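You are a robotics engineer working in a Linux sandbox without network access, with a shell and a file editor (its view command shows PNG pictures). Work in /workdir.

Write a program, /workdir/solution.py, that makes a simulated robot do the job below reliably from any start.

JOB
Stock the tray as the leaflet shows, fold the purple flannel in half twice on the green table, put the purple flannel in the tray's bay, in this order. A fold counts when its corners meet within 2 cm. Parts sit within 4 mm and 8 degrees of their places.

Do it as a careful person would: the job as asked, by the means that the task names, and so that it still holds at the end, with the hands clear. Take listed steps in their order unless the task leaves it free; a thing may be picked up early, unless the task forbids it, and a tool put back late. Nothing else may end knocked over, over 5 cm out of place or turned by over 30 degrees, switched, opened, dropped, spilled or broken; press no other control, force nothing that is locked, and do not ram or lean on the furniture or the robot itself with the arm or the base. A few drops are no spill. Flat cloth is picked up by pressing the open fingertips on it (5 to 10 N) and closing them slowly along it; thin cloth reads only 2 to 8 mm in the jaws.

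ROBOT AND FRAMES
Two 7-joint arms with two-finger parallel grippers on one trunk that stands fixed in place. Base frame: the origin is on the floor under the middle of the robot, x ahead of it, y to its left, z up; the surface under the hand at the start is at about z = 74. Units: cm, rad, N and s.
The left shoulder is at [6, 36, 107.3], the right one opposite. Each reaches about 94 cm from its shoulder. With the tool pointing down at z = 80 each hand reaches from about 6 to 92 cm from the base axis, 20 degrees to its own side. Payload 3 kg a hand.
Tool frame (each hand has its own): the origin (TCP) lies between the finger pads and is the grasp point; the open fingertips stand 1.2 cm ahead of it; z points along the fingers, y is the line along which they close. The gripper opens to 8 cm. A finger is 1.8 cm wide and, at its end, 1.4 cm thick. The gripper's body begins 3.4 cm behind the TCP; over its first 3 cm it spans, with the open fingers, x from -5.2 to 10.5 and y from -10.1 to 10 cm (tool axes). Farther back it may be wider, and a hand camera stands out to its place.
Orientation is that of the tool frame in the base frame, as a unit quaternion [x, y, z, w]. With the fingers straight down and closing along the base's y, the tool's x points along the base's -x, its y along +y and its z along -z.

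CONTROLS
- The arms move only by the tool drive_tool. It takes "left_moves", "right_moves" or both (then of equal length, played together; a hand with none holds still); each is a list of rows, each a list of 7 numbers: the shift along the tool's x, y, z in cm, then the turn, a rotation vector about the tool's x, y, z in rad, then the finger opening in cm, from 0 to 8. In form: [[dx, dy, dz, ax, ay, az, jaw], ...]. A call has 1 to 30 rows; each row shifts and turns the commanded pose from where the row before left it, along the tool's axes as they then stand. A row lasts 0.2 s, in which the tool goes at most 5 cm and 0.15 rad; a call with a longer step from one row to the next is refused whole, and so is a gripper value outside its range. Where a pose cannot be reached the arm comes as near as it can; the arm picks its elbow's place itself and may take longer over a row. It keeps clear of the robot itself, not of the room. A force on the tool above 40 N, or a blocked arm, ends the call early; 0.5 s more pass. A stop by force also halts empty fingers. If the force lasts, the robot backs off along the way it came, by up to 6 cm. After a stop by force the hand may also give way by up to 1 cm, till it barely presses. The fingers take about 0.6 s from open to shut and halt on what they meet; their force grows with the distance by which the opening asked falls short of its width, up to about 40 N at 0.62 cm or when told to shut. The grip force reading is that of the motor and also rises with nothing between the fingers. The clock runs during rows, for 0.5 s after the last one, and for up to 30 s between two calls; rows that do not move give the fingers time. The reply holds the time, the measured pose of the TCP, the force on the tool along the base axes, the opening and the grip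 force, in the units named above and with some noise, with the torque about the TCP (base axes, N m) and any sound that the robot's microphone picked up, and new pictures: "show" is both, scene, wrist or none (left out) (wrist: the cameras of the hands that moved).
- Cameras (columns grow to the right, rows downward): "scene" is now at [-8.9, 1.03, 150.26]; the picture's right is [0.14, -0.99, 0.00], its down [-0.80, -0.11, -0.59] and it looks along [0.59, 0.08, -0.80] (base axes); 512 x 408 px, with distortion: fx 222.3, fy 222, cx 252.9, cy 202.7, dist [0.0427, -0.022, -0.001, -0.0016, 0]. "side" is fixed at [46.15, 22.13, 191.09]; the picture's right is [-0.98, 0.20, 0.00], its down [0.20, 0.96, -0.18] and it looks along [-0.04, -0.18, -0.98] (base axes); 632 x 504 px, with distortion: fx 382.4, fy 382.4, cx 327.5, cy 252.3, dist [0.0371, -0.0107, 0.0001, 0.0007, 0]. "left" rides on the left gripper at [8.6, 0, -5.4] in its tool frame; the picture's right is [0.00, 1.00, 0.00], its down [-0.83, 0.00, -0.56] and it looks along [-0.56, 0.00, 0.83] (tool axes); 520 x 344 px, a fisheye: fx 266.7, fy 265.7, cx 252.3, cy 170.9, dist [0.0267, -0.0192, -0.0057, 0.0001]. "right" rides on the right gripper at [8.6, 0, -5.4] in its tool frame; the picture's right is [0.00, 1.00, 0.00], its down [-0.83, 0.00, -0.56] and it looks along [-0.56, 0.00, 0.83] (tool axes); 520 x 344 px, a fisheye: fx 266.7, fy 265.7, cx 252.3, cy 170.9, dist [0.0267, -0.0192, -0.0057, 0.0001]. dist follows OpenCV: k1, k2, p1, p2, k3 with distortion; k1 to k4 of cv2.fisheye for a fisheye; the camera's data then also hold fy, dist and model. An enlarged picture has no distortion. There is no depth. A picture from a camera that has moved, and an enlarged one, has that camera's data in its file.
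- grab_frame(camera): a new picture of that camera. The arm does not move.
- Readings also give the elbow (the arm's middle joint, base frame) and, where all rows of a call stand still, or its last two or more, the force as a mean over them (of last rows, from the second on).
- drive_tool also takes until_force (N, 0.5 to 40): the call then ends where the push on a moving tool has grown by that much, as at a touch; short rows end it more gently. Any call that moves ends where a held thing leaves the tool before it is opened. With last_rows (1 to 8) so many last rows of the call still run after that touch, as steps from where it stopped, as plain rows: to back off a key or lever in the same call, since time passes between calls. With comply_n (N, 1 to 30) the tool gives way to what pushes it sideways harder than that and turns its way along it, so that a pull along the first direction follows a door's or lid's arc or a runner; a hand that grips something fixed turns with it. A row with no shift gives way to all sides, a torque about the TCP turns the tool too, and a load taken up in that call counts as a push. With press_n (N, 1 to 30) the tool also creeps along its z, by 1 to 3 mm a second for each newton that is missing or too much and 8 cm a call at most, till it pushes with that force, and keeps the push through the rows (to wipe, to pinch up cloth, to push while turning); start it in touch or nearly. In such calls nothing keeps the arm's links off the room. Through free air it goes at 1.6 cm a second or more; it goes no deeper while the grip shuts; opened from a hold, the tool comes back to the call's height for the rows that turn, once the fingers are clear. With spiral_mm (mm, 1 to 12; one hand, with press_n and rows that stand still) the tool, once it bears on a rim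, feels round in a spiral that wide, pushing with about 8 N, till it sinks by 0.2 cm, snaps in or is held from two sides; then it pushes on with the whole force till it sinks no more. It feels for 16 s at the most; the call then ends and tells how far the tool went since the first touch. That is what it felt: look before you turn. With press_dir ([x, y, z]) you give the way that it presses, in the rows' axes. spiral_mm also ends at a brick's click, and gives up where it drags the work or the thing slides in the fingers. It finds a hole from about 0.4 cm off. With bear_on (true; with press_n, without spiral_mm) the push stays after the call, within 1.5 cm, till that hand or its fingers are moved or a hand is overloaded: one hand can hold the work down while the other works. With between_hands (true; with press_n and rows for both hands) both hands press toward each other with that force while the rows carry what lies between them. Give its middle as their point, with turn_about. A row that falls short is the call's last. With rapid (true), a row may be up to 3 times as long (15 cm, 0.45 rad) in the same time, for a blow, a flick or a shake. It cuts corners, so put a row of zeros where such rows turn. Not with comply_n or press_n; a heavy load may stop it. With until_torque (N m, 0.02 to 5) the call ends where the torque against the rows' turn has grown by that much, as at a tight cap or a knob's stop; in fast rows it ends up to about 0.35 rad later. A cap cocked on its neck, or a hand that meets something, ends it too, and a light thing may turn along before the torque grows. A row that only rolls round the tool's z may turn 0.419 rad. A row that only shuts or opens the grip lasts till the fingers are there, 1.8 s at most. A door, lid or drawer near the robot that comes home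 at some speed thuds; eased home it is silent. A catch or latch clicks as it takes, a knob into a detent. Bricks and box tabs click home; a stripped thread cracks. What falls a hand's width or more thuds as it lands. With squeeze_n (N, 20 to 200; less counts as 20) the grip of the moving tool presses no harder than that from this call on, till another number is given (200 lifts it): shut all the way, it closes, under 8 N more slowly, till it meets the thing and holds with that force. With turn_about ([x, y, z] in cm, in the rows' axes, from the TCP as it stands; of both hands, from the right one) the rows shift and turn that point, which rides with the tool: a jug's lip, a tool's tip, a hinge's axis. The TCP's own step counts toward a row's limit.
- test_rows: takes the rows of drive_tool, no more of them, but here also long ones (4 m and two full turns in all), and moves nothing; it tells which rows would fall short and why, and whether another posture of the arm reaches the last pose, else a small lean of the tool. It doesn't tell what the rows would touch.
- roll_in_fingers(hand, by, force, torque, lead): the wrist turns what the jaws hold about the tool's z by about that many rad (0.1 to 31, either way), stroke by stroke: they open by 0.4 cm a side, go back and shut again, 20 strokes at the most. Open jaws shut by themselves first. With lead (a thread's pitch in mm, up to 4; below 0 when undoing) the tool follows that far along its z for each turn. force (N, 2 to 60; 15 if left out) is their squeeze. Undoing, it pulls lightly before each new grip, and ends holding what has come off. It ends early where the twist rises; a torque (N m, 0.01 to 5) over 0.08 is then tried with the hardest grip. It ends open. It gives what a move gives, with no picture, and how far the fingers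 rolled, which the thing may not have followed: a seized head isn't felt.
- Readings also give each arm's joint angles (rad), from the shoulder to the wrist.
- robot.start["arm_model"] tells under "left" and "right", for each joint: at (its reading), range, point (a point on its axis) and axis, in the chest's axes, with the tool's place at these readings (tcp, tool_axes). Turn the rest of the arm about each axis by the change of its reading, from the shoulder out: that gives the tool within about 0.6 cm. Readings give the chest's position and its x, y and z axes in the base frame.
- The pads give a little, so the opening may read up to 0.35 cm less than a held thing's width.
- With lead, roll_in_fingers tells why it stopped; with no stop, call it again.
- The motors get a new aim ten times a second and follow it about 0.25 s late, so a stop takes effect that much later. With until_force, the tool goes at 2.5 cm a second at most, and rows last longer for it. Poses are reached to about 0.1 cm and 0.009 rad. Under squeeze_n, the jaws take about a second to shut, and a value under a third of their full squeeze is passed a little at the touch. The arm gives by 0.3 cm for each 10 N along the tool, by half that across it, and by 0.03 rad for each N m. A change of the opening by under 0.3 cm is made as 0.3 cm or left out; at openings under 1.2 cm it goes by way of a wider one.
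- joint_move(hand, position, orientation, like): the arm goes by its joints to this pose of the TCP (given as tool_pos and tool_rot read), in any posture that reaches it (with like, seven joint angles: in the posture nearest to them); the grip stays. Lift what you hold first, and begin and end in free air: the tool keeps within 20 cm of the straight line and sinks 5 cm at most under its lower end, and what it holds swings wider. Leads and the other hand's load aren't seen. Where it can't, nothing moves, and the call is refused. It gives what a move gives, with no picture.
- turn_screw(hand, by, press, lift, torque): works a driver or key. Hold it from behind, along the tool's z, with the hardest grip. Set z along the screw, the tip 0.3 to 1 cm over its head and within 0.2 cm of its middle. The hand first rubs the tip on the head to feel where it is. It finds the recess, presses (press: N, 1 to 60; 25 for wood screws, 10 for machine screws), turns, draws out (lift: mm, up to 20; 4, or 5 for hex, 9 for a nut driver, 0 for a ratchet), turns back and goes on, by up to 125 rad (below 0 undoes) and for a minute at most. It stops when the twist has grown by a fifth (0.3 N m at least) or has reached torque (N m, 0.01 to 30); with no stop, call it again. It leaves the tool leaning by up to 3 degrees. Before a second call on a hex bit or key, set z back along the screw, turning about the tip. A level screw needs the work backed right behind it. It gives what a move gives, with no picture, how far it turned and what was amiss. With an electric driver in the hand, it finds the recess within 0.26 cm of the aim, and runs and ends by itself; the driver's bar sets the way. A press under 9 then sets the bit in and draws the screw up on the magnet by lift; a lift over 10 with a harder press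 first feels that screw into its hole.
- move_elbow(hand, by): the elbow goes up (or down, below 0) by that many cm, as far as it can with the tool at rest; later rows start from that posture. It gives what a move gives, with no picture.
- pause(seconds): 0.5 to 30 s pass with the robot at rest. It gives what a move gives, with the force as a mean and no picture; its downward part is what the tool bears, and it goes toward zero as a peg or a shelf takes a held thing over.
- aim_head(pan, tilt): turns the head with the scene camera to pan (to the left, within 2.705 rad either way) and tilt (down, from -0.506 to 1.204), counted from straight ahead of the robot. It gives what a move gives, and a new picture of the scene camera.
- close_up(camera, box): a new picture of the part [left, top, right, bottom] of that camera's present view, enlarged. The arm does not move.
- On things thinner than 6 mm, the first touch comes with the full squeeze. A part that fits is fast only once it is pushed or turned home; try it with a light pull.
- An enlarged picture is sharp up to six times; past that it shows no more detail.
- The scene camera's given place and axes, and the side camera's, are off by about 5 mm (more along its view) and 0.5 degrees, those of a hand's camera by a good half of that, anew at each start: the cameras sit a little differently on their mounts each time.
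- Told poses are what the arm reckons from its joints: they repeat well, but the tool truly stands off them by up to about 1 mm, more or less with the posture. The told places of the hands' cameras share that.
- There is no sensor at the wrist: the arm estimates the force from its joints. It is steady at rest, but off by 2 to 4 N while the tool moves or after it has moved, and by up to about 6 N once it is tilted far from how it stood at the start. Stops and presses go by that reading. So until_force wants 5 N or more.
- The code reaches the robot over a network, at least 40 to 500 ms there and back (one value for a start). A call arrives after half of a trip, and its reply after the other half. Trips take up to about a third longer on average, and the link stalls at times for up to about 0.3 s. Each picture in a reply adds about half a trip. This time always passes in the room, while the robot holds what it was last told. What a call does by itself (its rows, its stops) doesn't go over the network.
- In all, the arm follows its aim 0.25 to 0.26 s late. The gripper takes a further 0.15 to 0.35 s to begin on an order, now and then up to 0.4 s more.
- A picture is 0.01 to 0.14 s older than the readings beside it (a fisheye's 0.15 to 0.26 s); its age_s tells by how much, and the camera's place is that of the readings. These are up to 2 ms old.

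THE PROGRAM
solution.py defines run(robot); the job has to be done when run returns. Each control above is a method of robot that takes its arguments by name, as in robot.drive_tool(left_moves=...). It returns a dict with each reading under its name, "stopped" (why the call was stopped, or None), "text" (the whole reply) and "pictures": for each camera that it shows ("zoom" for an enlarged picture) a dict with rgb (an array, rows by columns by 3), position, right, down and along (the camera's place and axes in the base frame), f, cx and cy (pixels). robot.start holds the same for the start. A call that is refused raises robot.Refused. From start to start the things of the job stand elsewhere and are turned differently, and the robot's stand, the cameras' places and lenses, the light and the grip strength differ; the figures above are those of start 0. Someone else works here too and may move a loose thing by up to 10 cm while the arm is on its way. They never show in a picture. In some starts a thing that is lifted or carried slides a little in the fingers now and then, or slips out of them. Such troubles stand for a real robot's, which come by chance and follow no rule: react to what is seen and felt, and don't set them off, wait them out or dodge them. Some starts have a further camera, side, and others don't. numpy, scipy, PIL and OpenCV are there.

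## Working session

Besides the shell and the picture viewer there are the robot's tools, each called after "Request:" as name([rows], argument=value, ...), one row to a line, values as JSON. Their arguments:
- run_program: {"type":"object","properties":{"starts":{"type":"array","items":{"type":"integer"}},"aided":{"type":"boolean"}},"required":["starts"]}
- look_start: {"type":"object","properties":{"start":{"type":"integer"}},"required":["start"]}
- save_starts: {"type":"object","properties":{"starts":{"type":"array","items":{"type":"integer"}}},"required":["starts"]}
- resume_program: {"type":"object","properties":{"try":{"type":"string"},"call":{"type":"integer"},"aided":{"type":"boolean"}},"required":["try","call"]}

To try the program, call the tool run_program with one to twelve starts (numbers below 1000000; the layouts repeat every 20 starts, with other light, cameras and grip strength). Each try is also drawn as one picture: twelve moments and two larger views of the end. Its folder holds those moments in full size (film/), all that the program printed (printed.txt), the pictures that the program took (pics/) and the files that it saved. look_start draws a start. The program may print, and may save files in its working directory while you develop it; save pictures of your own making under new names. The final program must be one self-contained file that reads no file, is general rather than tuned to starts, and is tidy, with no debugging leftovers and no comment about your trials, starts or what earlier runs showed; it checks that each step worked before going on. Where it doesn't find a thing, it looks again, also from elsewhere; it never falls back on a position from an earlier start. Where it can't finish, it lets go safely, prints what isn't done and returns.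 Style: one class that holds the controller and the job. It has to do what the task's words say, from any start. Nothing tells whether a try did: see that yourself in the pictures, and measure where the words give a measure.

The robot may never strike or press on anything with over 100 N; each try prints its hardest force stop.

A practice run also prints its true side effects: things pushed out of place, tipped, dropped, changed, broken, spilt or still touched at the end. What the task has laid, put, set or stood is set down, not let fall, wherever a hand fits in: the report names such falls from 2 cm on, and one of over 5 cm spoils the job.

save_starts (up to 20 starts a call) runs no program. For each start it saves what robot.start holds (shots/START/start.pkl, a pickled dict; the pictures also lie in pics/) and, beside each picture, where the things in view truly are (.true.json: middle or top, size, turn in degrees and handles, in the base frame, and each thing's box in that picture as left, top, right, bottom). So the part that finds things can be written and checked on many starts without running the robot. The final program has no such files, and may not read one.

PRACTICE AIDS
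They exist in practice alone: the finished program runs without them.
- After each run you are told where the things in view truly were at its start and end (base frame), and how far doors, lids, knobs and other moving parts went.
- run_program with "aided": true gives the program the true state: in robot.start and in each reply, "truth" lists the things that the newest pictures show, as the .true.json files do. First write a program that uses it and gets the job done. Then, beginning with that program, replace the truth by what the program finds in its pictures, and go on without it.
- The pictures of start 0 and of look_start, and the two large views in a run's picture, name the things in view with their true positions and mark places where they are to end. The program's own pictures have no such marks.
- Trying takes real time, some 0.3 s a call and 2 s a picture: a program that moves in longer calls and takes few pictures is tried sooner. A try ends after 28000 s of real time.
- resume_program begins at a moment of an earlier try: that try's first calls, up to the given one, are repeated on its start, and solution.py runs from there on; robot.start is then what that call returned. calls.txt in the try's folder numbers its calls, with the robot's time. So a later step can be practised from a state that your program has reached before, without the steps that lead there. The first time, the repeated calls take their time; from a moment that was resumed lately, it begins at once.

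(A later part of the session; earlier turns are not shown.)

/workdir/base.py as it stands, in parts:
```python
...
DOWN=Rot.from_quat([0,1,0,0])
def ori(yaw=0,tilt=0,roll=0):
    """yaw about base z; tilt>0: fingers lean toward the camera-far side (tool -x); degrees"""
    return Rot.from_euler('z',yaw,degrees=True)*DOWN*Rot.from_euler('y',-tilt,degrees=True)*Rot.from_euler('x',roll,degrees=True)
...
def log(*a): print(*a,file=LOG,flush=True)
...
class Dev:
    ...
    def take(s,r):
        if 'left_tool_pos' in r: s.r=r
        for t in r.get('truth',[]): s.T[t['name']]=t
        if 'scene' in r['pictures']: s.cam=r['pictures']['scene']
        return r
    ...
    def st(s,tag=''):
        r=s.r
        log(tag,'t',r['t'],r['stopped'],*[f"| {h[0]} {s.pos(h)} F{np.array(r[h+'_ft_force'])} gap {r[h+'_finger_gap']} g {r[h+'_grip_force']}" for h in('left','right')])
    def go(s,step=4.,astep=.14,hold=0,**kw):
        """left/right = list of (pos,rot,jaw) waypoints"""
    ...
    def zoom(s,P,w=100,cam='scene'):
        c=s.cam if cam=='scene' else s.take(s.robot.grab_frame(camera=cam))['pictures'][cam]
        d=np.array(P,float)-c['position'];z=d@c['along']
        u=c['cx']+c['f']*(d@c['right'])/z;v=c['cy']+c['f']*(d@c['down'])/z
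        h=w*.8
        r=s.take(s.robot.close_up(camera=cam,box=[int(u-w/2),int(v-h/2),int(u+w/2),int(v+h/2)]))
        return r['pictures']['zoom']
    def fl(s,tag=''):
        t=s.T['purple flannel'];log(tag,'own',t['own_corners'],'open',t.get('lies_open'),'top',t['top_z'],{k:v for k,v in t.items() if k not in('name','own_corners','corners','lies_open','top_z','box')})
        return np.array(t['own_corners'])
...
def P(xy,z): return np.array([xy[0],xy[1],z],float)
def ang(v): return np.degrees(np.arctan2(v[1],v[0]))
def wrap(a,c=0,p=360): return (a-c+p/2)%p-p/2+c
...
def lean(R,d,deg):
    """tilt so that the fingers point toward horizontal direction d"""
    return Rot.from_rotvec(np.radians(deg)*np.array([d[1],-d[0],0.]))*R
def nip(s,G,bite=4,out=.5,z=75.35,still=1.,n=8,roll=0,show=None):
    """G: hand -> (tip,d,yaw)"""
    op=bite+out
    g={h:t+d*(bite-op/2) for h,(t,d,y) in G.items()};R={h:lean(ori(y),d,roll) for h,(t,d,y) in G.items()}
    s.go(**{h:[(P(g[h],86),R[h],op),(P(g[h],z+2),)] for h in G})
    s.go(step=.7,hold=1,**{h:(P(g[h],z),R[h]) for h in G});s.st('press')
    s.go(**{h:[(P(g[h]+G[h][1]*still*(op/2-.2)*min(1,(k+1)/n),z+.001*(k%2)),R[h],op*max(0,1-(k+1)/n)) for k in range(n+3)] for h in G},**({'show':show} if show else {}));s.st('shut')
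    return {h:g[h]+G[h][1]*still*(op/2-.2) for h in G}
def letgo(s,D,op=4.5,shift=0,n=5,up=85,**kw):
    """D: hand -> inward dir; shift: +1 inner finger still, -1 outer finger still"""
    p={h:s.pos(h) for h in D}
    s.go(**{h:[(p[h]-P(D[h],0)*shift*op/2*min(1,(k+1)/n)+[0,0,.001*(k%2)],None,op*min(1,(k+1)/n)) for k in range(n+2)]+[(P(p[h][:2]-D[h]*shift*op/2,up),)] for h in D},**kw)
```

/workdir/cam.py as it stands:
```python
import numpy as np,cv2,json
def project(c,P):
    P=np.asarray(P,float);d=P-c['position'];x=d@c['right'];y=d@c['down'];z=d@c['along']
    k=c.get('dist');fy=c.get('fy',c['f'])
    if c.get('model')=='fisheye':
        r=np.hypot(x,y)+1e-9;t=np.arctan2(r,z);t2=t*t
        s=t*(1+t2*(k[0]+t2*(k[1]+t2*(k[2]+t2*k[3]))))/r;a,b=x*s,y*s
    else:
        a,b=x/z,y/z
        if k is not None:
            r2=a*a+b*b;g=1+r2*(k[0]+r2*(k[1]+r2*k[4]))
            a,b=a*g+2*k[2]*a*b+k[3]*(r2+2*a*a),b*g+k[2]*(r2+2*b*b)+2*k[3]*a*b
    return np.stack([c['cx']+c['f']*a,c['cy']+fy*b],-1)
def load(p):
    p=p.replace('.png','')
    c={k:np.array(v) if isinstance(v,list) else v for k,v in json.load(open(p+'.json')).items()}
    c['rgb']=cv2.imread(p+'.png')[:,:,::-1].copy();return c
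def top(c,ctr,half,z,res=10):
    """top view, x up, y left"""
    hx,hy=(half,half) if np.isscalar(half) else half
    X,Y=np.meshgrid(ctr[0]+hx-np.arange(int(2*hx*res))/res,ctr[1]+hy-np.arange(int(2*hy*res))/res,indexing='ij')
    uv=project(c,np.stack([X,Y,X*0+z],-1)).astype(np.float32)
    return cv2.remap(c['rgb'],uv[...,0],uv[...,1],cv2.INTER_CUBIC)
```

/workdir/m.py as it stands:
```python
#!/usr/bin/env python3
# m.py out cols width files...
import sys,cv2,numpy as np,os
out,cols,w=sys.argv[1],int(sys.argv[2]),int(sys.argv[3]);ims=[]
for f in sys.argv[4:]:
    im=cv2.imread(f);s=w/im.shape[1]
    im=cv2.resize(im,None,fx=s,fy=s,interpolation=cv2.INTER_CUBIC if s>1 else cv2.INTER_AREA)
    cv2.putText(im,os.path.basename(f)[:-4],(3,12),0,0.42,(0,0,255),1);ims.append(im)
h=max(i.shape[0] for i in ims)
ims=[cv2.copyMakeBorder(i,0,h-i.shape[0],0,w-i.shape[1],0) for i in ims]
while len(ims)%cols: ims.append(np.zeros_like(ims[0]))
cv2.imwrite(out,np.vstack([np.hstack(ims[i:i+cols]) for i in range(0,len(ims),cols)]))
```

```bash
cd /workdir; d=$(ls -d runs/* | tail -1); cat $d/log.txt | sed 's/{.*//;s/| l .*| r/| r/'; tail -1 $d/calls.txt; python3 m.py v/a.png 4 380 $(ls $d/pics/*.png | grep -v scene | tail -7)
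```

```text
 own [[64.5, -30.8, 74.4], [65.6, -30.0, 74.6], [65.7, -1.4, 74.3], [64.1, -1.1, 74.5]] open 0.53 top 75.8 
press t 87.1 None | r [ 59.03 -28.98  75.68] F[0.3 0.5 6.9] gap 5.18 g 0.1
shut t 89.9 None | r [ 59.25 -26.54  76.02] F[ 2.8 -0.3 16.9] gap 0.8 g 34.7
 own [[63.5, -23.2, 82.9], [64.6, -23.2, 83.9], [65.9, -1.9, 74.3], [64.3, -1.6, 74.5]] open 0.38 top 85.7 
 own [[63.8, -6.6, 77.5], [64.9, -6.0, 78.4], [66.1, -2.6, 74.3], [64.5, -2.2, 74.5]] open 0.24 top 79.5 
over t 96.4 None | r [58.97 -4.19 77.75] F[-0.2  2.1  0.8] gap 0.76 g 32.3
 own [[64.9, -0.9, 76.2], [65.5, 0.6, 74.9], [66.4, -2.6, 74.3], [64.6, -2.2, 74.3]] open 0.29 top 77.9 
44 103.7 s close_up
```

View /workdir/v/a.png

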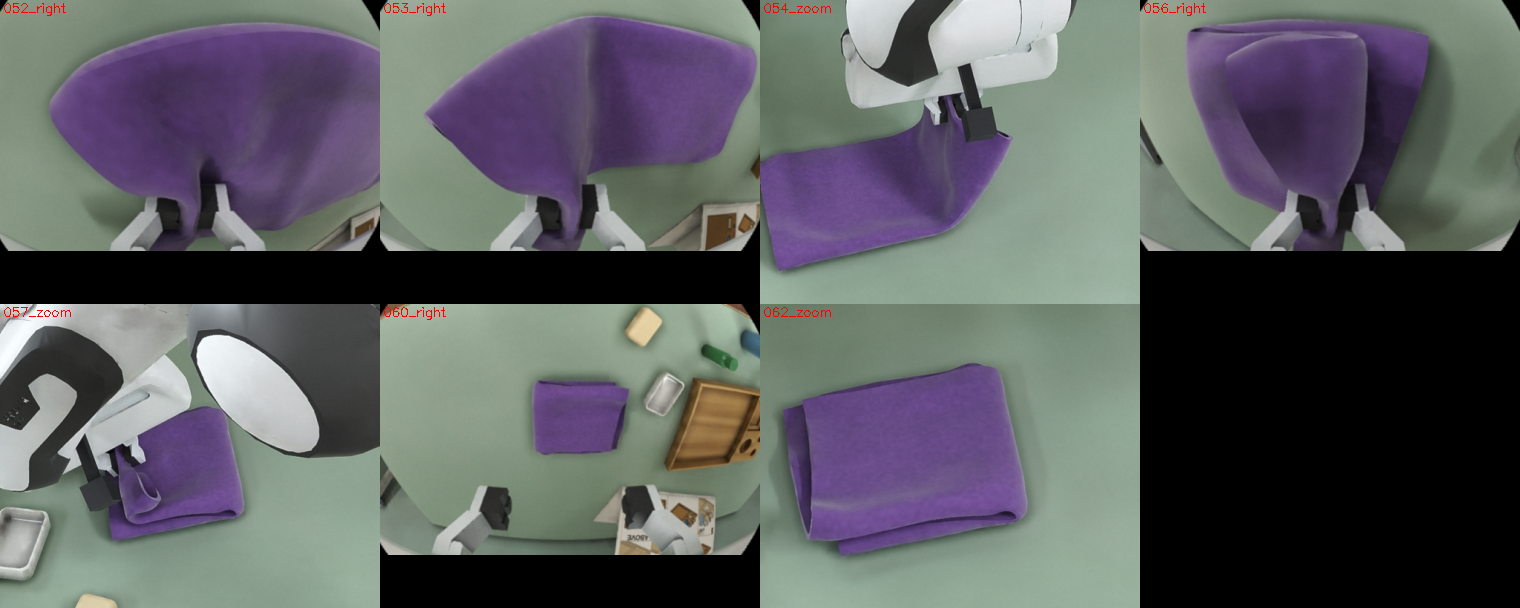

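```bash
cd /workdir; cat >> base.py <<'E'
def spread(C):
    D=C[:,None]-C[None];return 'SPREAD xy %.2f 3d %.2f'%(np.linalg.norm(D[...,:2],axis=-1).max(),np.linalg.norm(D,axis=-1).max())
E
cat > e8.py <<'E'
def run(robot):
    s=Dev(robot)
    s.take(robot.grab_frame(camera='scene'))
    C=s.fl()
    d=np.array([0,1.]);tip=np.array([60.,-30.9])
    g=nip(s,{'right':(tip,d,0)},bite=4,out=.7,roll=7,z=75.55)['right']
    y1=-1.5-3.9
    pts=[(g[1]+(y1-g[1])*(1-np.cos(t))/2,76.3+t/np.pi*1.5+7*np.sin(t)) for t in np.linspace(0,np.pi,13)[1:]]
    s.go(right=[([g[0]-.3*k/11,y,z],lean(ori(0),-d,-7+32*(k+1)/12)) for k,(y,z) in enumerate(pts)],step=2,hold=2,show='wrist');s.fl();s.st('over')
    letgo(s,{'right':-d},shift=1,op=6)
    s.go(right=([48,-50,102],DOWN))
    s.zoom([58,-10,74],70);log(spread(s.fl()))
E
cat base.py e8.py > solution.py
```

```text
(no output)
```

Request:
resume_program(try="009_start6", call=32, aided=true)

```text
start 6: the program ran to its end; ended at 102 s after 8 calls; force stops 0; side effects: none; picture: runs/011_start6/film.png
truly, at the start (base frame, cm): little green bottle middle [43.8, 15.6, 78.0], turned 133.0 degrees; little pink bottle middle [43.4, 50.2, 78.0], turned -17.0 degrees; little black bottle middle [45.4, 57.9, 78.0], turned 121.0 degrees; little yellow bottle middle [42.5, 38.5, 78.0], turned -16.0 degrees; blue tumbler middle [39.0, 27.2, 78.0], turned -111.0 degrees; soap dish middle [52.8, 7.6, 75.0], turned -112.0 degrees; guest soap middle [41.6, 1.8, 75.2], turned -121.0 degrees; purple flannel middle [54.8, -29.4, 75.6], its own corners [[49.4, -26.8, 74.3], [51.0, -42.8, 74.4], [57.0, -39.6, 74.3], [64.0, -19.9, 74.3]], 39% lying open; green table top [73.4, 5.0, 74.0], turned -90.0 degrees; tray's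 bay top [60.4, 24.8, 74.6], turned -90.0 degrees; welcome tray middle [60.4, 32.0, 75.4], turned -90.0 degrees
truly, at the end (base frame, cm): little green bottle middle [43.8, 15.6, 78.0], turned 133.0 degrees; little pink bottle middle [43.4, 50.2, 78.0], turned -17.0 degrees; little black bottle middle [45.4, 57.9, 78.0], turned 121.0 degrees; little yellow bottle middle [42.5, 38.5, 78.0], turned -16.0 degrees; blue tumbler middle [39.0, 27.2, 78.0], turned -111.0 degrees; soap dish middle [52.8, 7.6, 75.0], turned -112.0 degrees; guest soap middle [41.6, 1.8, 75.2], turned -121.0 degrees; purple flannel middle [58.4, -5.5, 75.2], its own corners [[64.2, 0.8, 76.3], [64.9, 2.3, 76.4], [66.2, 1.6, 74.3], [64.4, 1.9, 74.3]], 27% lying open; green table top [73.4, 5.0, 74.0], turned -90.0 degrees; tray's bay top [60.4, 24.8, 74.6], turned -90.0 degrees; welcome tray middle [60.4, 32.0, 75.4], turned -90.0 degrees
```

```bash
cd /workdir; d=$(ls -d runs/* | tail -1); cat $d/log.txt | sed 's/{.*//;s/| l .*| r/| r/'; tail -1 $d/calls.txt; python3 m.py v/a.png 2 380 $(ls $d/pics/*.png | grep -v scene | tail -2)
```

```text
 own [[64.5, -30.8, 74.4], [65.6, -30.0, 74.6], [65.7, -1.4, 74.3], [64.1, -1.1, 74.5]] open 0.53 top 75.8 
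press t 87.1 None | r [ 60.06 -29.26  75.72] F[-0.3 -0.1  5.8] gap 4.78 g 0.7
shut t 89.9 None | r [ 60.16 -27.16  75.81] F[ 0.3 -2.7  7.7] gap 0.86 g 39.2
 own [[63.7, -7.0, 76.9], [64.4, -7.0, 77.5], [66.0, -2.0, 74.3], [64.3, -1.6, 74.5]] open 0.27 top 80.4 
over t 95.3 None | r [59.53 -5.24 77.41] F[ 0.  -1.5  0.6] gap 0.72 g 33.6
 own [[64.2, 0.8, 76.3], [64.9, 2.3, 76.4], [66.2, 1.6, 74.3], [64.4, 1.9, 74.3]] open 0.27 top 78.3 
SPREAD xy 2.15 3d 2.94
40 101.8 s close_up
```

View /workdir/v/a.png

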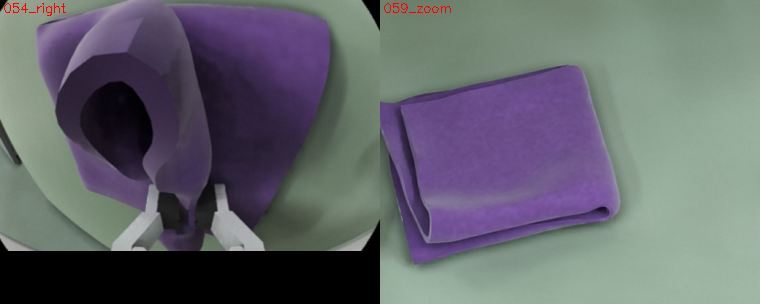

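```bash
cd /workdir; cat > e9.py <<'E'
MODE='fold'
def run(robot):
    s=Dev(robot)
    s.take(robot.aim_head(pan=0.15,tilt=0.85))
    C=s.fl();yl=C[:,1].mean()
    if MODE=='fold':
        d=np.array([0,1.]);tip=np.array([58.,yl-14.6]);bite=5.5;roll=12
    elif MODE=='loose':
        d=np.array([0,-1.]);tip=np.array([59.,yl+.5]);bite=5.5;roll=12
    elif MODE=='open':
        d=np.array([-1,0.]);tip=np.array([65.8,yl-6]);bite=5.5;roll=12
    elif MODE=='closed':
        d=np.array([1,0.]);tip=np.array([50.3,yl-6]);bite=5.5;roll=12
    yaw=wrap(ang(d)-90,-40,180)
    out=.8;op=bite+out;z=74.05+1.2*np.cos(np.radians(roll))+(op/2+1.4)*np.sin(np.radians(roll))-.15
    g=nip(s,{'left':(tip,d,yaw)},bite=bite,out=out,roll=roll,z=z,show='wrist')['left']
    s.go(left=[(P(g,79),),(P(g+d*8,92),ori(yaw))],step=2,hold=3,show='wrist');s.st('up');log(spread(s.fl()))
    s.zoom(P(g+d*8,86),90)
    b=np.array([60.4,24.8])
    s.go(left=(P(b+d*7,92),),step=2,hold=3)
    s.go(left=[(P(b+d*7,87.5),),(P(b+d*3,84),),(P(b-d*2.5,78.5),),(P(b-d*2.8,77.5),)],step=1.5,hold=2,show='wrist');s.st('in');log(spread(s.fl()))
    letgo(s,{'left':d},shift=0.5,op=6,up=90)
    s.go(left=([42,45,102],DOWN))
    s.zoom(P(b,75),70);log(spread(s.fl()))
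E
cat base.py e9.py > solution.py
```

```text
(no output)
```

Request:
resume_program(try="011_start6", call=40, aided=true)

```text
start 6: the program ran to its end; ended at 129 s after 11 calls; force stops 0; side effects: none; picture: runs/012_start6/film.png
truly, at the start (base frame, cm): little green bottle middle [43.8, 15.6, 78.0], turned 133.0 degrees; little pink bottle middle [43.4, 50.2, 78.0], turned -17.0 degrees; little black bottle middle [45.4, 57.9, 78.0], turned 121.0 degrees; little yellow bottle middle [42.5, 38.5, 78.0], turned -16.0 degrees; blue tumbler middle [39.0, 27.2, 78.0], turned -111.0 degrees; soap dish middle [52.8, 7.6, 75.0], turned -112.0 degrees; guest soap middle [41.6, 1.8, 75.2], turned -121.0 degrees; purple flannel middle [54.8, -29.4, 75.6], its own corners [[49.4, -26.8, 74.3], [51.0, -42.8, 74.4], [57.0, -39.6, 74.3], [64.0, -19.9, 74.3]], 39% lying open; green table top [73.4, 5.0, 74.0], turned -90.0 degrees; tray's bay top [60.4, 24.8, 74.6], turned -90.0 degrees; welcome tray middle [60.4, 32.0, 75.4], turned -90.0 degrees
truly, at the end (base frame, cm): little green bottle middle [43.8, 15.6, 78.0], turned 133.0 degrees; little pink bottle middle [43.4, 50.2, 78.0], turned -17.0 degrees; little black bottle middle [45.4, 57.9, 78.0], turned 121.0 degrees; little yellow bottle middle [42.5, 38.5, 78.0], turned -16.0 degrees; blue tumbler middle [39.0, 27.2, 78.0], turned -111.0 degrees; soap dish middle [52.8, 7.6, 75.0], turned -112.0 degrees; guest soap middle [41.6, 1.8, 75.2], turned -121.0 degrees; purple flannel middle [60.8, 24.4, 76.2], its own corners [[66.7, 31.0, 76.8], [66.5, 32.8, 75.6], [68.2, 30.2, 74.9], [67.0, 29.5, 75.0]], 25% lying open; green table top [73.4, 5.0, 74.0], turned -90.0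 degrees; tray's bay top [60.4, 24.8, 74.6], turned -90.0 degrees; welcome tray middle [60.4, 32.0, 75.4], turned -90.0 degrees
```

```bash
cd /workdir; d=$(ls -d runs/* | tail -1); cat $d/log.txt | sed 's/{.*//;s/| r .*//'; python3 m.py v/a1.png 5 310 $(ls $d/pics/*.png | grep -v scene | tail -5); sed -i "s/^MODE=.*/MODE='loose'/" solution.py
```

```text
 own [[64.2, 0.8, 76.3], [64.9, 2.3, 76.4], [66.2, 1.6, 74.3], [64.4, 1.9, 74.3]] open 0.27 top 78.3 
press t 108.7 None | l [ 57.99 -10.64  76.15] F[ 0.5 -1.9  4.2] gap 6.28 g 0.2 
shut t 111.5 None | l [58.18 -7.8  76.35] F[ 0.9 -5.4  9.5] gap 1.38 g 39.5 
up t 114.7 None | l [57.88  0.48 91.52] F[ 1.  -1.6  0. ] gap 1.26 g 35.0 
 own [[64.6, 3.5, 82.3], [64.6, 3.5, 79.8], [65.3, 1.4, 79.1], [63.6, 0.1, 78.6]] open 0.11 top 93.2 
SPREAD xy 3.54 3d 5.12
in t 123.2 None | l [60.51 21.95 77.81] F[0.1 0.5 8.1] gap 1.28 g 36.0 
 own [[66.5, 30.6, 77.7], [66.5, 32.5, 75.9], [68.2, 30.3, 74.9], [66.9, 29.5, 75.1]] open 0.21 top 79.7 
SPREAD xy 3.03 3d 3.29
 own [[66.7, 31.0, 76.8], [66.5, 32.8, 75.6], [68.2, 30.2, 74.9], [67.0, 29.5, 75.0]] open 0.25 top 78.5 
SPREAD xy 3.34 3d 3.39
```

Request:
resume_program(try="011_start6", call=40, aided=true)

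```text
start 6: the program ran to its end; ended at 127 s after 11 calls; force stops 0; side effects: none; picture: runs/013_start6/film.png
truly, at the start (base frame, cm): little green bottle middle [43.8, 15.6, 78.0], turned 133.0 degrees; little pink bottle middle [43.4, 50.2, 78.0], turned -17.0 degrees; little black bottle middle [45.4, 57.9, 78.0], turned 121.0 degrees; little yellow bottle middle [42.5, 38.5, 78.0], turned -16.0 degrees; blue tumbler middle [39.0, 27.2, 78.0], turned -111.0 degrees; soap dish middle [52.8, 7.6, 75.0], turned -112.0 degrees; guest soap middle [41.6, 1.8, 75.2], turned -121.0 degrees; purple flannel middle [54.8, -29.4, 75.6], its own corners [[49.4, -26.8, 74.3], [51.0, -42.8, 74.4], [57.0, -39.6, 74.3], [64.0, -19.9, 74.3]], 39% lying open; green table top [73.4, 5.0, 74.0], turned -90.0 degrees; tray's bay top [60.4, 24.8, 74.6], turned -90.0 degrees; welcome tray middle [60.4, 32.0, 75.4], turned -90.0 degrees
truly, at the end (base frame, cm): little green bottle middle [43.8, 15.6, 78.0], turned 133.0 degrees; little pink bottle middle [43.4, 50.2, 78.0], turned -17.0 degrees; little black bottle middle [45.4, 57.9, 78.0], turned 121.0 degrees; little yellow bottle middle [42.5, 38.5, 78.0], turned -16.0 degrees; blue tumbler middle [39.0, 27.2, 78.0], turned -111.0 degrees; soap dish middle [52.8, 7.6, 75.0], turned -112.0 degrees; guest soap middle [41.6, 1.8, 75.2], turned -121.0 degrees; purple flannel middle [59.8, 24.7, 75.9], its own corners [[65.4, 30.3, 77.0], [66.5, 31.9, 76.8], [67.4, 32.3, 74.9], [65.7, 32.3, 74.9]], 27% lying open; green table top [73.4, 5.0, 74.0], turned -90.0 degrees; tray's bay top [60.4, 24.8, 74.6], turned -90.0 degrees; welcome tray middle [60.4, 32.0, 75.4], turned -90.0 degrees
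```

```bash
cd /workdir; d=$(ls -d runs/* | tail -1); cat $d/log.txt | sed 's/{.*//;s/| r .*//'; python3 m.py v/a2.png 5 310 $(ls $d/pics/*.png | grep -v scene | tail -5); python3 m.py v/a.png 1 1550 v/a1.png v/a2.png
```

```text
 own [[64.2, 0.8, 76.3], [64.9, 2.3, 76.4], [66.2, 1.6, 74.3], [64.4, 1.9, 74.3]] open 0.27 top 78.3 
press t 108.2 None | l [59.15 -0.15 76.15] F[ 0.  -1.2  5.9] gap 6.28 g 0.2 
shut t 110.9 None | l [59.09 -3.13 76.39] F[ 0.9  1.4 12.4] gap 1.26 g 39.7 
up t 114.1 None | l [ 58.94 -11.21  91.36] F[ 1.7 -0.6  0.3] gap 1.2 g 36.7 
 own [[63.3, -13.5, 93.6], [63.7, -8.6, 93.0], [65.1, -8.5, 90.6], [63.3, -8.7, 90.5]] open 0.09 top 93.7 
SPREAD xy 5.31 3d 6.10
in t 122.2 None | l [60.53 27.67 77.72] F[0.8 0.7 4.3] gap 1.2 g 37.2 
 own [[64.9, 25.4, 80.0], [65.1, 30.5, 79.5], [66.3, 31.1, 77.3], [64.7, 30.4, 77.1]] open 0.23 top 80.4 
SPREAD xy 5.87 3d 6.46
 own [[65.4, 30.3, 77.0], [66.5, 31.9, 76.8], [67.4, 32.3, 74.9], [65.7, 32.3, 74.9]] open 0.27 top 79.2 
SPREAD xy 2.83 3d 3.52
```

View /workdir/v/a.png

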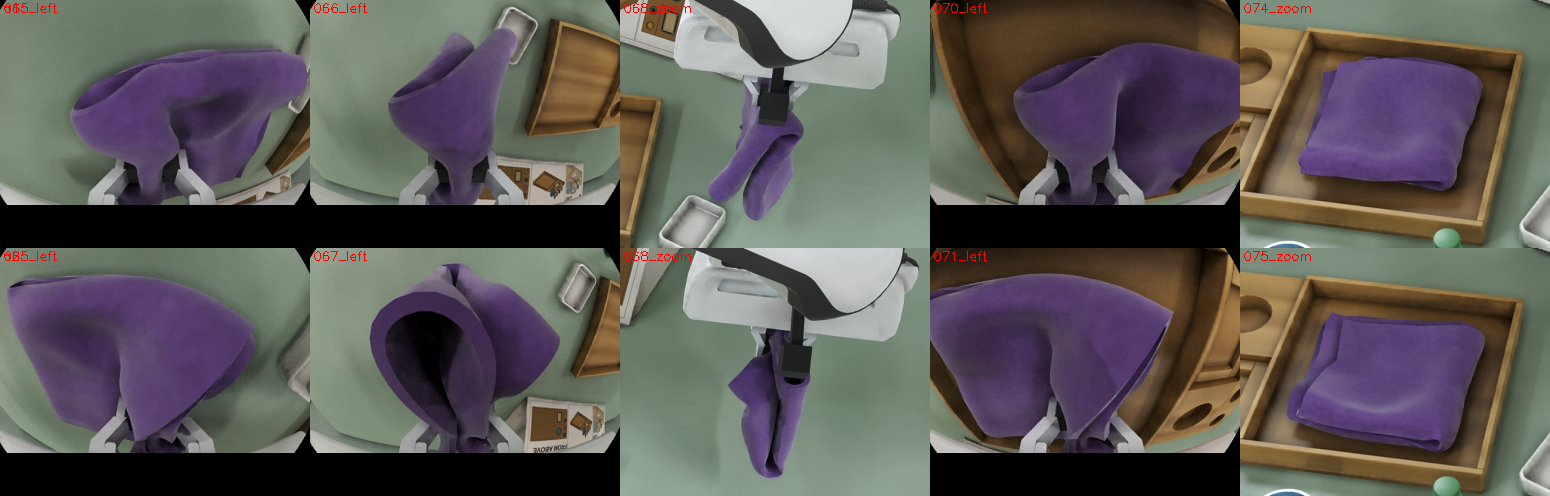

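```bash
cd /workdir; python3 -c "import mujoco" 2>&1 | tail -1; sed -i "s/^MODE=.*/MODE='open'/" solution.py
```

```text
(no output)
```

Request:
resume_program(try="011_start6", call=40, aided=true)

```text
start 6: the program ran to its end; ended at 129 s after 11 calls; force stops 0; side effects: none; picture: runs/014_start6/film.png
truly, at the start (base frame, cm): little green bottle middle [43.8, 15.6, 78.0], turned 133.0 degrees; little pink bottle middle [43.4, 50.2, 78.0], turned -17.0 degrees; little black bottle middle [45.4, 57.9, 78.0], turned 121.0 degrees; little yellow bottle middle [42.5, 38.5, 78.0], turned -16.0 degrees; blue tumbler middle [39.0, 27.2, 78.0], turned -111.0 degrees; soap dish middle [52.8, 7.6, 75.0], turned -112.0 degrees; guest soap middle [41.6, 1.8, 75.2], turned -121.0 degrees; purple flannel middle [54.8, -29.4, 75.6], its own corners [[49.4, -26.8, 74.3], [51.0, -42.8, 74.4], [57.0, -39.6, 74.3], [64.0, -19.9, 74.3]], 39% lying open; green table top [73.4, 5.0, 74.0], turned -90.0 degrees; tray's bay top [60.4, 24.8, 74.6], turned -90.0 degrees; welcome tray middle [60.4, 32.0, 75.4], turned -90.0 degrees
truly, at the end (base frame, cm): little green bottle middle [43.8, 15.6, 78.0], turned 133.0 degrees; little pink bottle middle [43.4, 50.2, 78.0], turned -17.0 degrees; little black bottle middle [45.4, 57.9, 78.0], turned 121.0 degrees; little yellow bottle middle [42.5, 38.5, 78.0], turned -16.0 degrees; blue tumbler middle [39.0, 27.2, 78.0], turned -111.0 degrees; soap dish middle [52.8, 7.6, 75.0], turned -112.0 degrees; guest soap middle [41.6, 1.8, 75.2], turned -121.0 degrees; purple flannel middle [60.6, 24.1, 75.9], its own corners [[66.7, 29.3, 77.6], [67.8, 31.2, 77.4], [68.0, 29.4, 74.9], [67.0, 30.1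, 74.9]], 26% lying open; green table top [73.4, 5.0, 74.0], turned -90.0 degrees; tray's bay top [60.4, 24.8, 74.6], turned -90.0 degrees; welcome tray middle [60.4, 32.0, 75.4], turned -90.0 degrees
```

```bash
cd /workdir; d=$(ls -d runs/* | tail -1); cat $d/log.txt | sed 's/{.*//;s/| r .*//'; python3 m.py v/a1.png 5 310 $(ls $d/pics/*.png | grep -v scene | tail -5); sed -i "s/^MODE=.*/MODE='closed'/" solution.py
```

```text
 own [[64.2, 0.8, 76.3], [64.9, 2.3, 76.4], [66.2, 1.6, 74.3], [64.4, 1.9, 74.3]] open 0.27 top 78.3 
press t 108.3 None | l [63.53 -4.34 76.16] F[-0.1 -0.9  4.7] gap 6.28 g 0.0 
shut t 111.1 None | l [60.59 -4.37 76.32] F[-0.2  0.2 10.8] gap 1.3 g 39.9 
up t 114.3 None | l [52.41 -4.28 91.53] F[ 1.9 -0.9  0. ] gap 1.12 g 32.2 
 own [[49.7, -0.9, 94.5], [55.5, 1.0, 92.6], [56.4, -0.3, 90.4], [55.2, -0.1, 90.8]] open 0.1 top 94.5 
SPREAD xy 6.73 3d 7.88
in t 122.6 None | l [63.31 24.8  77.63] F[-1.2  0.8  2.8] gap 1.1 g 33.0 
 own [[60.9, 28.4, 80.7], [66.8, 29.8, 78.8], [67.2, 28.6, 76.0], [66.0, 29.1, 76.5]] open 0.22 top 80.7 
SPREAD xy 6.30 3d 7.86
 own [[66.7, 29.3, 77.6], [67.8, 31.2, 77.4], [68.0, 29.4, 74.9], [67.0, 30.1, 74.9]] open 0.26 top 78.7 
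SPREAD xy 2.20 3d 3.09
```

Request:
resume_program(try="011_start6", call=40, aided=true)

```text
start 6: the program ran to its end; ended at 128 s after 11 calls; force stops 0; side effects: none; picture: runs/015_start6/film.png
truly, at the start (base frame, cm): little green bottle middle [43.8, 15.6, 78.0], turned 133.0 degrees; little pink bottle middle [43.4, 50.2, 78.0], turned -17.0 degrees; little black bottle middle [45.4, 57.9, 78.0], turned 121.0 degrees; little yellow bottle middle [42.5, 38.5, 78.0], turned -16.0 degrees; blue tumbler middle [39.0, 27.2, 78.0], turned -111.0 degrees; soap dish middle [52.8, 7.6, 75.0], turned -112.0 degrees; guest soap middle [41.6, 1.8, 75.2], turned -121.0 degrees; purple flannel middle [54.8, -29.4, 75.6], its own corners [[49.4, -26.8, 74.3], [51.0, -42.8, 74.4], [57.0, -39.6, 74.3], [64.0, -19.9, 74.3]], 39% lying open; green table top [73.4, 5.0, 74.0], turned -90.0 degrees; tray's bay top [60.4, 24.8, 74.6], turned -90.0 degrees; welcome tray middle [60.4, 32.0, 75.4], turned -90.0 degrees
truly, at the end (base frame, cm): little green bottle middle [43.8, 15.6, 78.0], turned 133.0 degrees; little pink bottle middle [43.4, 50.2, 78.0], turned -17.0 degrees; little black bottle middle [45.4, 57.9, 78.0], turned 121.0 degrees; little yellow bottle middle [42.5, 38.5, 78.0], turned -16.0 degrees; blue tumbler middle [39.0, 27.2, 78.0], turned -111.0 degrees; soap dish middle [52.8, 7.6, 75.0], turned -112.0 degrees; guest soap middle [41.6, 1.8, 75.2], turned -121.0 degrees; purple flannel middle [60.9, 23.7, 75.9], its own corners [[67.7, 29.9, 76.7], [67.7, 31.5, 76.3], [67.0, 31.2, 74.9], [64.5, 30.7, 74.9]], 25% lying open; green table top [73.4, 5.0, 74.0], turned -90.0 degrees; tray's bay top [60.4, 24.8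, 74.6], turned -90.0 degrees; welcome tray middle [60.4, 32.0, 75.4], turned -90.0 degrees
```

```bash
cd /workdir; d=$(ls -d runs/* | tail -1); cat $d/log.txt | sed 's/{.*//;s/| r .*//'; python3 m.py v/a2.png 5 310 $(ls $d/pics/*.png | grep -v scene | tail -5); python3 m.py v/a.png 1 1550 v/a1.png v/a2.png
```

```text
 own [[64.2, 0.8, 76.3], [64.9, 2.3, 76.4], [66.2, 1.6, 74.3], [64.4, 1.9, 74.3]] open 0.27 top 78.3 
press t 108.3 None | l [52.71 -4.27 76.14] F[ 0.3 -1.9  4.2] gap 6.28 g 0.2 
shut t 111.1 None | l [55.59 -4.47 76.26] F[ 0.  -2.5  7.7] gap 1.4 g 37.7 
up t 114.3 None | l [63.64 -4.35 91.66] F[ 1.5 -0.9 -0.6] gap 1.3 g 33.9 
 own [[64.7, 0.9, 81.8], [64.2, 2.2, 80.5], [62.2, 1.6, 78.6], [61.4, 1.5, 79.8]] open 0.1 top 94.9 
SPREAD xy 3.35 3d 4.12
in t 122.6 None | l [57.6  24.78 77.64] F[0.5 0.6 4.2] gap 1.3 g 34.4 
 own [[67.1, 29.8, 77.1], [67.7, 31.4, 76.3], [67.0, 31.2, 74.9], [64.5, 30.7, 74.9]] open 0.23 top 80.9 
SPREAD xy 3.28 3d 3.56
 own [[67.7, 29.9, 76.7], [67.7, 31.5, 76.3], [67.0, 31.2, 74.9], [64.5, 30.7, 74.9]] open 0.25 top 79.7 
SPREAD xy 3.30 3d 3.76
```

View /workdir/v/a.png

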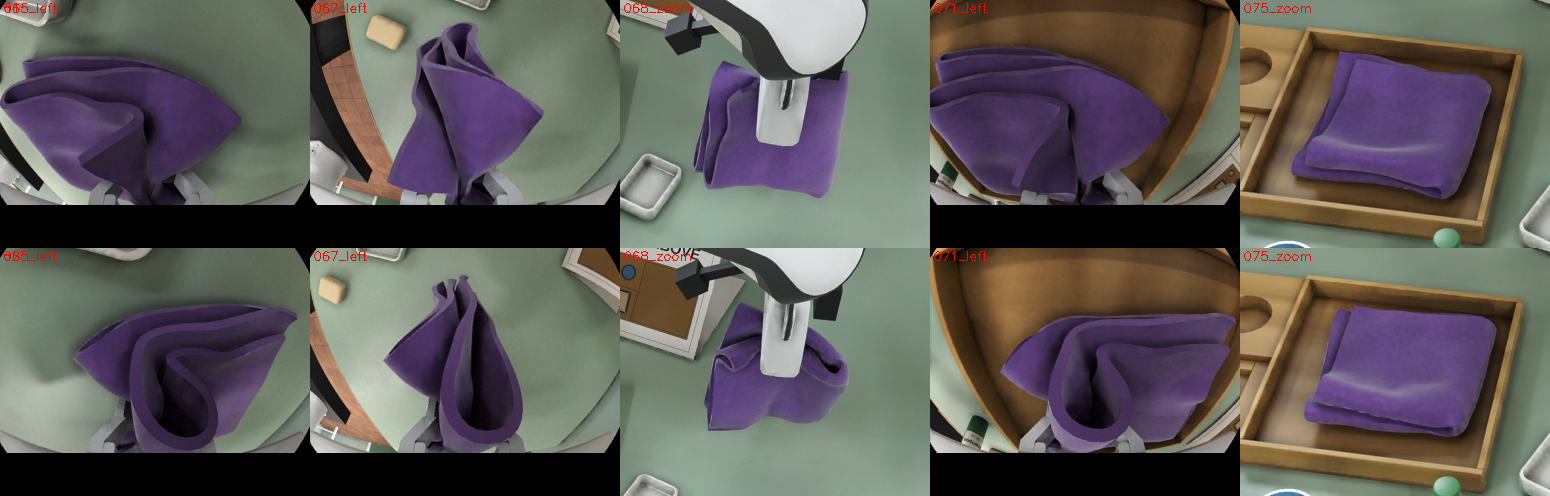

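```bash
cd /workdir
cat > e10.py <<'E'
def run(robot):
    s=Dev(robot)
    s.go(left=([35,65,112],DOWN,8),right=([35,-65,112],DOWN,8),show='scene')
    tc=np.array(s.T['welcome tray']['centre']);T=dict(s.T)
    s.take(robot.aim_head(pan=0.15,tilt=0.85))
    s.zoom(tc+[-10,12,0],170);s.zoom(tc+[-10,-35,0],170);s.zoom(tc+[25,0,12],130)
    def view(p,yaw,dist,tilt=0,zoom=None,h='left'):
        R=ori(yaw,tilt);ax=R.apply([-.56,0,.83]);c=np.array(p)-ax*dist
        s.go(**{h:(c-R.apply([8.6,0,-5.4]),R)},hold=2,show='wrist');s.st()
        if zoom: s.take(robot.close_up(camera=h,box=[260-zoom,172-zoom*.66,260+zoom,172+zoom*.66]))
    hc=tc+[0,11,1.4]
    view(hc,0,34,-30,130);view(hc,0,27,0,160);view(hc,-70,27,0,160);view(hc,70,27,0,160)
    for n in ('little yellow bottle','little black bottle','little pink bottle','little green bottle','blue tumbler','soap dish','guest soap'):
        c=np.array(T[n]['centre']);az=ang(c[:2]-[6,36]);r=np.linalg.norm(c[:2]-[6,36])
        view(c,az+(90 if r<40 else 0),22,0,70)
    pickle.dump(T,open('truth.pkl','wb'))
E
cat base.py e10.py > solution.py
```

```text
(no output)
```

Request:
run_program(starts=[5,13,15], aided=true)

```text
start 5: the program ran to its end; ended at 43 s after 27 calls; force stops 0; side effects: none; picture: runs/016_start5/film.png
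truly, at the start (base frame, cm): little green bottle middle [40.3, 41.5, 78.0], turned 28.0 degrees; little pink bottle middle [32.2, 32.5, 78.0], turned -89.0 degrees; little black bottle middle [35.1, 41.7, 78.0], turned -120.0 degrees; little yellow bottle middle [30.7, 25.0, 78.0], turned 122.0 degrees; blue tumbler middle [36.3, 16.6, 78.0], turned -85.0 degrees; soap dish middle [38.8, 29.1, 75.0], turned -165.0 degrees; guest soap middle [36.8, 3.5, 75.2], turned 164.0 degrees; purple flannel middle [47.6, -34.4, 75.7], its own corners [[44.0, -30.0, 74.3], [37.0, -44.0, 74.4], [46.4, -41.7, 75.0], [59.8, -29.4, 74.3]], 39% lying open; green table top [68.4, -5.0, 74.0], turned -90.0 degrees; tray's bay top [55.4, 14.8, 74.6], turned -90.0 degrees; welcome tray middle [55.4, 22.0, 75.4], turned -90.0 degrees; leaflet middle [87.7, 11.8, 87.3], turned -106.0 degrees
truly, at the end (base frame, cm): little green bottle middle [40.3, 41.5, 78.0], turned 28.0 degrees; little pink bottle middle [32.2, 32.5, 78.0], turned -89.0 degrees; little black bottle middle [35.1, 41.7, 78.0], turned -120.0 degrees; little yellow bottle middle [30.7, 25.0, 78.0], turned 122.0 degrees; blue tumbler middle [36.3, 16.6, 78.0], turned -85.0 degrees; soap dish middle [38.8, 29.1, 75.0], turned -165.0 degrees; guest soap middle [36.8, 3.5, 75.2], turned 164.0 degrees; purple flannel middle [47.6, -34.4, 75.7], its own corners [[44.0, -30.0, 74.3], [37.0, -44.0, 74.4], [46.4, -41.7, 75.0], [59.8, -29.4, 74.3]], 39% lying open; green table top [68.4, -5.0, 74.0], turned -90.0 degrees; tray's bay top [55.4, 14.8, 74.6], turned -90.0 degrees; welcome tray middle [55.4, 22.0, 75.4], turned -90.0 degrees

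start 13: the program ran to its end; ended at 36 s after 27 calls; force stops 0; side effects: none; picture: runs/016_start13/film.png
truly, at the start (base frame, cm): little green bottle middle [34.5, 20.2, 78.0], turned 48.0 degrees; little pink bottle middle [28.9, 37.5, 78.0], turned 54.0 degrees; little black bottle middle [33.5, 28.9, 78.0], turned 93.0 degrees; little yellow bottle middle [25.6, 12.7, 78.0], turned -107.0 degrees; blue tumbler middle [32.2, 12.6, 78.0], turned -75.0 degrees; soap dish middle [31.2, -0.2, 75.0], turned 92.0 degrees; guest soap middle [40.6, -8.3, 75.2], turned 162.0 degrees; purple flannel middle [49.8, -33.7, 75.6], its own corners [[46.6, -28.9, 74.3], [39.0, -42.8, 74.4], [45.6, -43.3, 74.6], [63.2, -29.9, 74.3]], 40% lying open; green table top [63.4, -5.0, 74.0], turned -90.0 degrees; tray's bay top [50.4, 14.9, 74.6], turned -90.0 degrees; leaflet middle [83.4, 26.3, 87.3], turned -95.0 degrees; welcome tray middle [50.4, 22.0, 75.4], turned -90.0 degrees
truly, at the end (base frame, cm): little green bottle middle [34.5, 20.2, 78.0], turned 48.0 degrees; little pink bottle middle [28.9, 37.5, 78.0], turned 54.0 degrees; little black bottle middle [33.5, 28.9, 78.0], turned 93.0 degrees; little yellow bottle middle [25.6, 12.7, 78.0], turned -107.0 degrees; blue tumbler middle [32.2, 12.6, 78.0], turned -75.0 degrees; soap dish middle [31.2, -0.2, 75.0], turned 92.0 degrees; guest soap middle [40.6, -8.3, 75.2], turned 162.0 degrees; purple flannel middle [49.8, -33.7, 75.6], its own corners [[46.6, -28.9, 74.3], [39.0, -42.8, 74.4], [45.6, -43.3, 74.6], [63.2, -29.9, 74.3]], 40% lying open; green table top [63.4, -5.0, 74.0], turned -90.0 degrees; tray's bay top [50.4, 14.9, 74.6], turned -90.0 degrees; welcome tray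 middle [50.4, 22.0, 75.4], turned -90.0 degrees

start 15: the program ran to its end; ended at 45 s after 27 calls; force stops 0; side effects: none; picture: runs/016_start15/film.png
truly, at the start (base frame, cm): little green bottle middle [43.4, 38.5, 78.0], turned -68.0 degrees; little pink bottle middle [36.0, 20.3, 78.0], turned 125.0 degrees; little black bottle middle [35.2, -7.0, 78.0], turned 99.0 degrees; little yellow bottle middle [36.7, 42.7, 78.0], turned -166.0 degrees; blue tumbler middle [38.0, 7.5, 78.0], turned -135.0 degrees; soap dish middle [37.8, -34.0, 75.0], turned -170.0 degrees; guest soap middle [54.3, -12.7, 75.2], turned -31.0 degrees; purple flannel middle [50.8, -41.7, 75.7], its own corners [[48.4, -35.9, 74.3], [38.5, -48.8, 74.4], [45.2, -49.9, 74.9], [63.7, -41.3, 74.3]], 37% lying open; green table top [68.4, -15.0, 74.0], turned -90.0 degrees; tray's bay top [55.4, 4.8, 74.6], turned -90.0 degrees; welcome tray middle [55.4, 12.0, 75.4], turned -90.0 degrees
truly, at the end (base frame, cm): little green bottle middle [43.4, 38.5, 78.0], turned -68.0 degrees; little pink bottle middle [36.0, 20.3, 78.0], turned 125.0 degrees; little black bottle middle [35.2, -7.0, 78.0], turned 99.0 degrees; little yellow bottle middle [36.7, 42.7, 78.0], turned -166.0 degrees; blue tumbler middle [38.0, 7.5, 78.0], turned -135.0 degrees; soap dish middle [37.8, -34.0, 75.0], turned -170.0 degrees; guest soap middle [54.3, -12.7, 75.2], turned -31.0 degrees; purple flannel middle [50.8, -41.7, 75.7], its own corners [[48.4, -35.9, 74.3], [38.5, -48.8, 74.4], [45.2, -49.9, 74.9], [63.7, -41.3, 74.3]], 37% lying open; green table top [68.4, -15.0, 74.0], turned -90.0 degrees; tray's bay top [55.4, 4.8, 74.6], turned -90.0 degrees; welcome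 tray middle [55.4, 12.0, 75.4], turned -90.0 degrees; leaflet middle [86.4, 11.1, 87.3], turned -103.0 degrees
```

```bash
cd /workdir; ls -l --time-style=full-iso runs/016*/log.txt runs/016*/printed.txt | awk '{print $7,$9}'; cat runs/016_start13/log.txt | sed 's/| r .*//'; d=runs/016_start5/pics; python3 m.py v/a.png 4 390 $(ls $d/*zoom.png | tail -11)
```

```text
17:07:20.494497568 runs/016_start13/log.txt
17:06:24.818850105 runs/016_start13/printed.txt
17:07:32.026497989 runs/016_start15/log.txt
17:06:25.575375770 runs/016_start15/printed.txt
17:07:29.650497903 runs/016_start5/log.txt
17:06:26.580615520 runs/016_start5/printed.txt
 t 8.6 None | l [ 52.8   33.07 101.69] F[0.3 0.3 0.6] gap 8.0 g 0.0 
 t 10.7 None | l [43.81 32.92 93.92] F[ 1.   0.1 -0.8] gap 8.0 g 0.1 
 t 13.9 None | l [48.24 39.17 93.79] F[-0.6 -0.6 -0.9] gap 8.0 g 0.1 
 t 19.5 None | l [48.1  26.86 93.84] F[ 0.5 -1.3 -0.5] gap 8.0 g 0.0 
 t 22.3 None | l [22.77 10.28 90.79] F[ 0.3 -0.4 -1.2] gap 8.0 g 0.0 
 t 24.6 None | l [32.62 25.29 90.84] F[ 0.6 -0.8 -0.1] gap 8.0 g 0.0 
 t 26.4 None | l [30.73 29.97 90.91] F[ 0.1 -0.3 -0.3] gap 8.0 g 0.0 
 t 28.4 None | l [32.63 16.92 90.83] F[ 0.3 -0.6  0.1] gap 8.0 g 0.0 
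 t 30.1 None | l [29.71  9.84 90.82] F[ 0.3 -0.2  0.3] gap 8.0 g 0.1 
 t 33.9 None | l [29.06  2.87 87.97] F[ 0.3  0.2 -0.7] gap 8.0 g 0.1 
 t 36.0 None | l [38.3  -5.47 88.06] F[ 0.2 -1.   0.4] gap 8.0 g 0.0 
```

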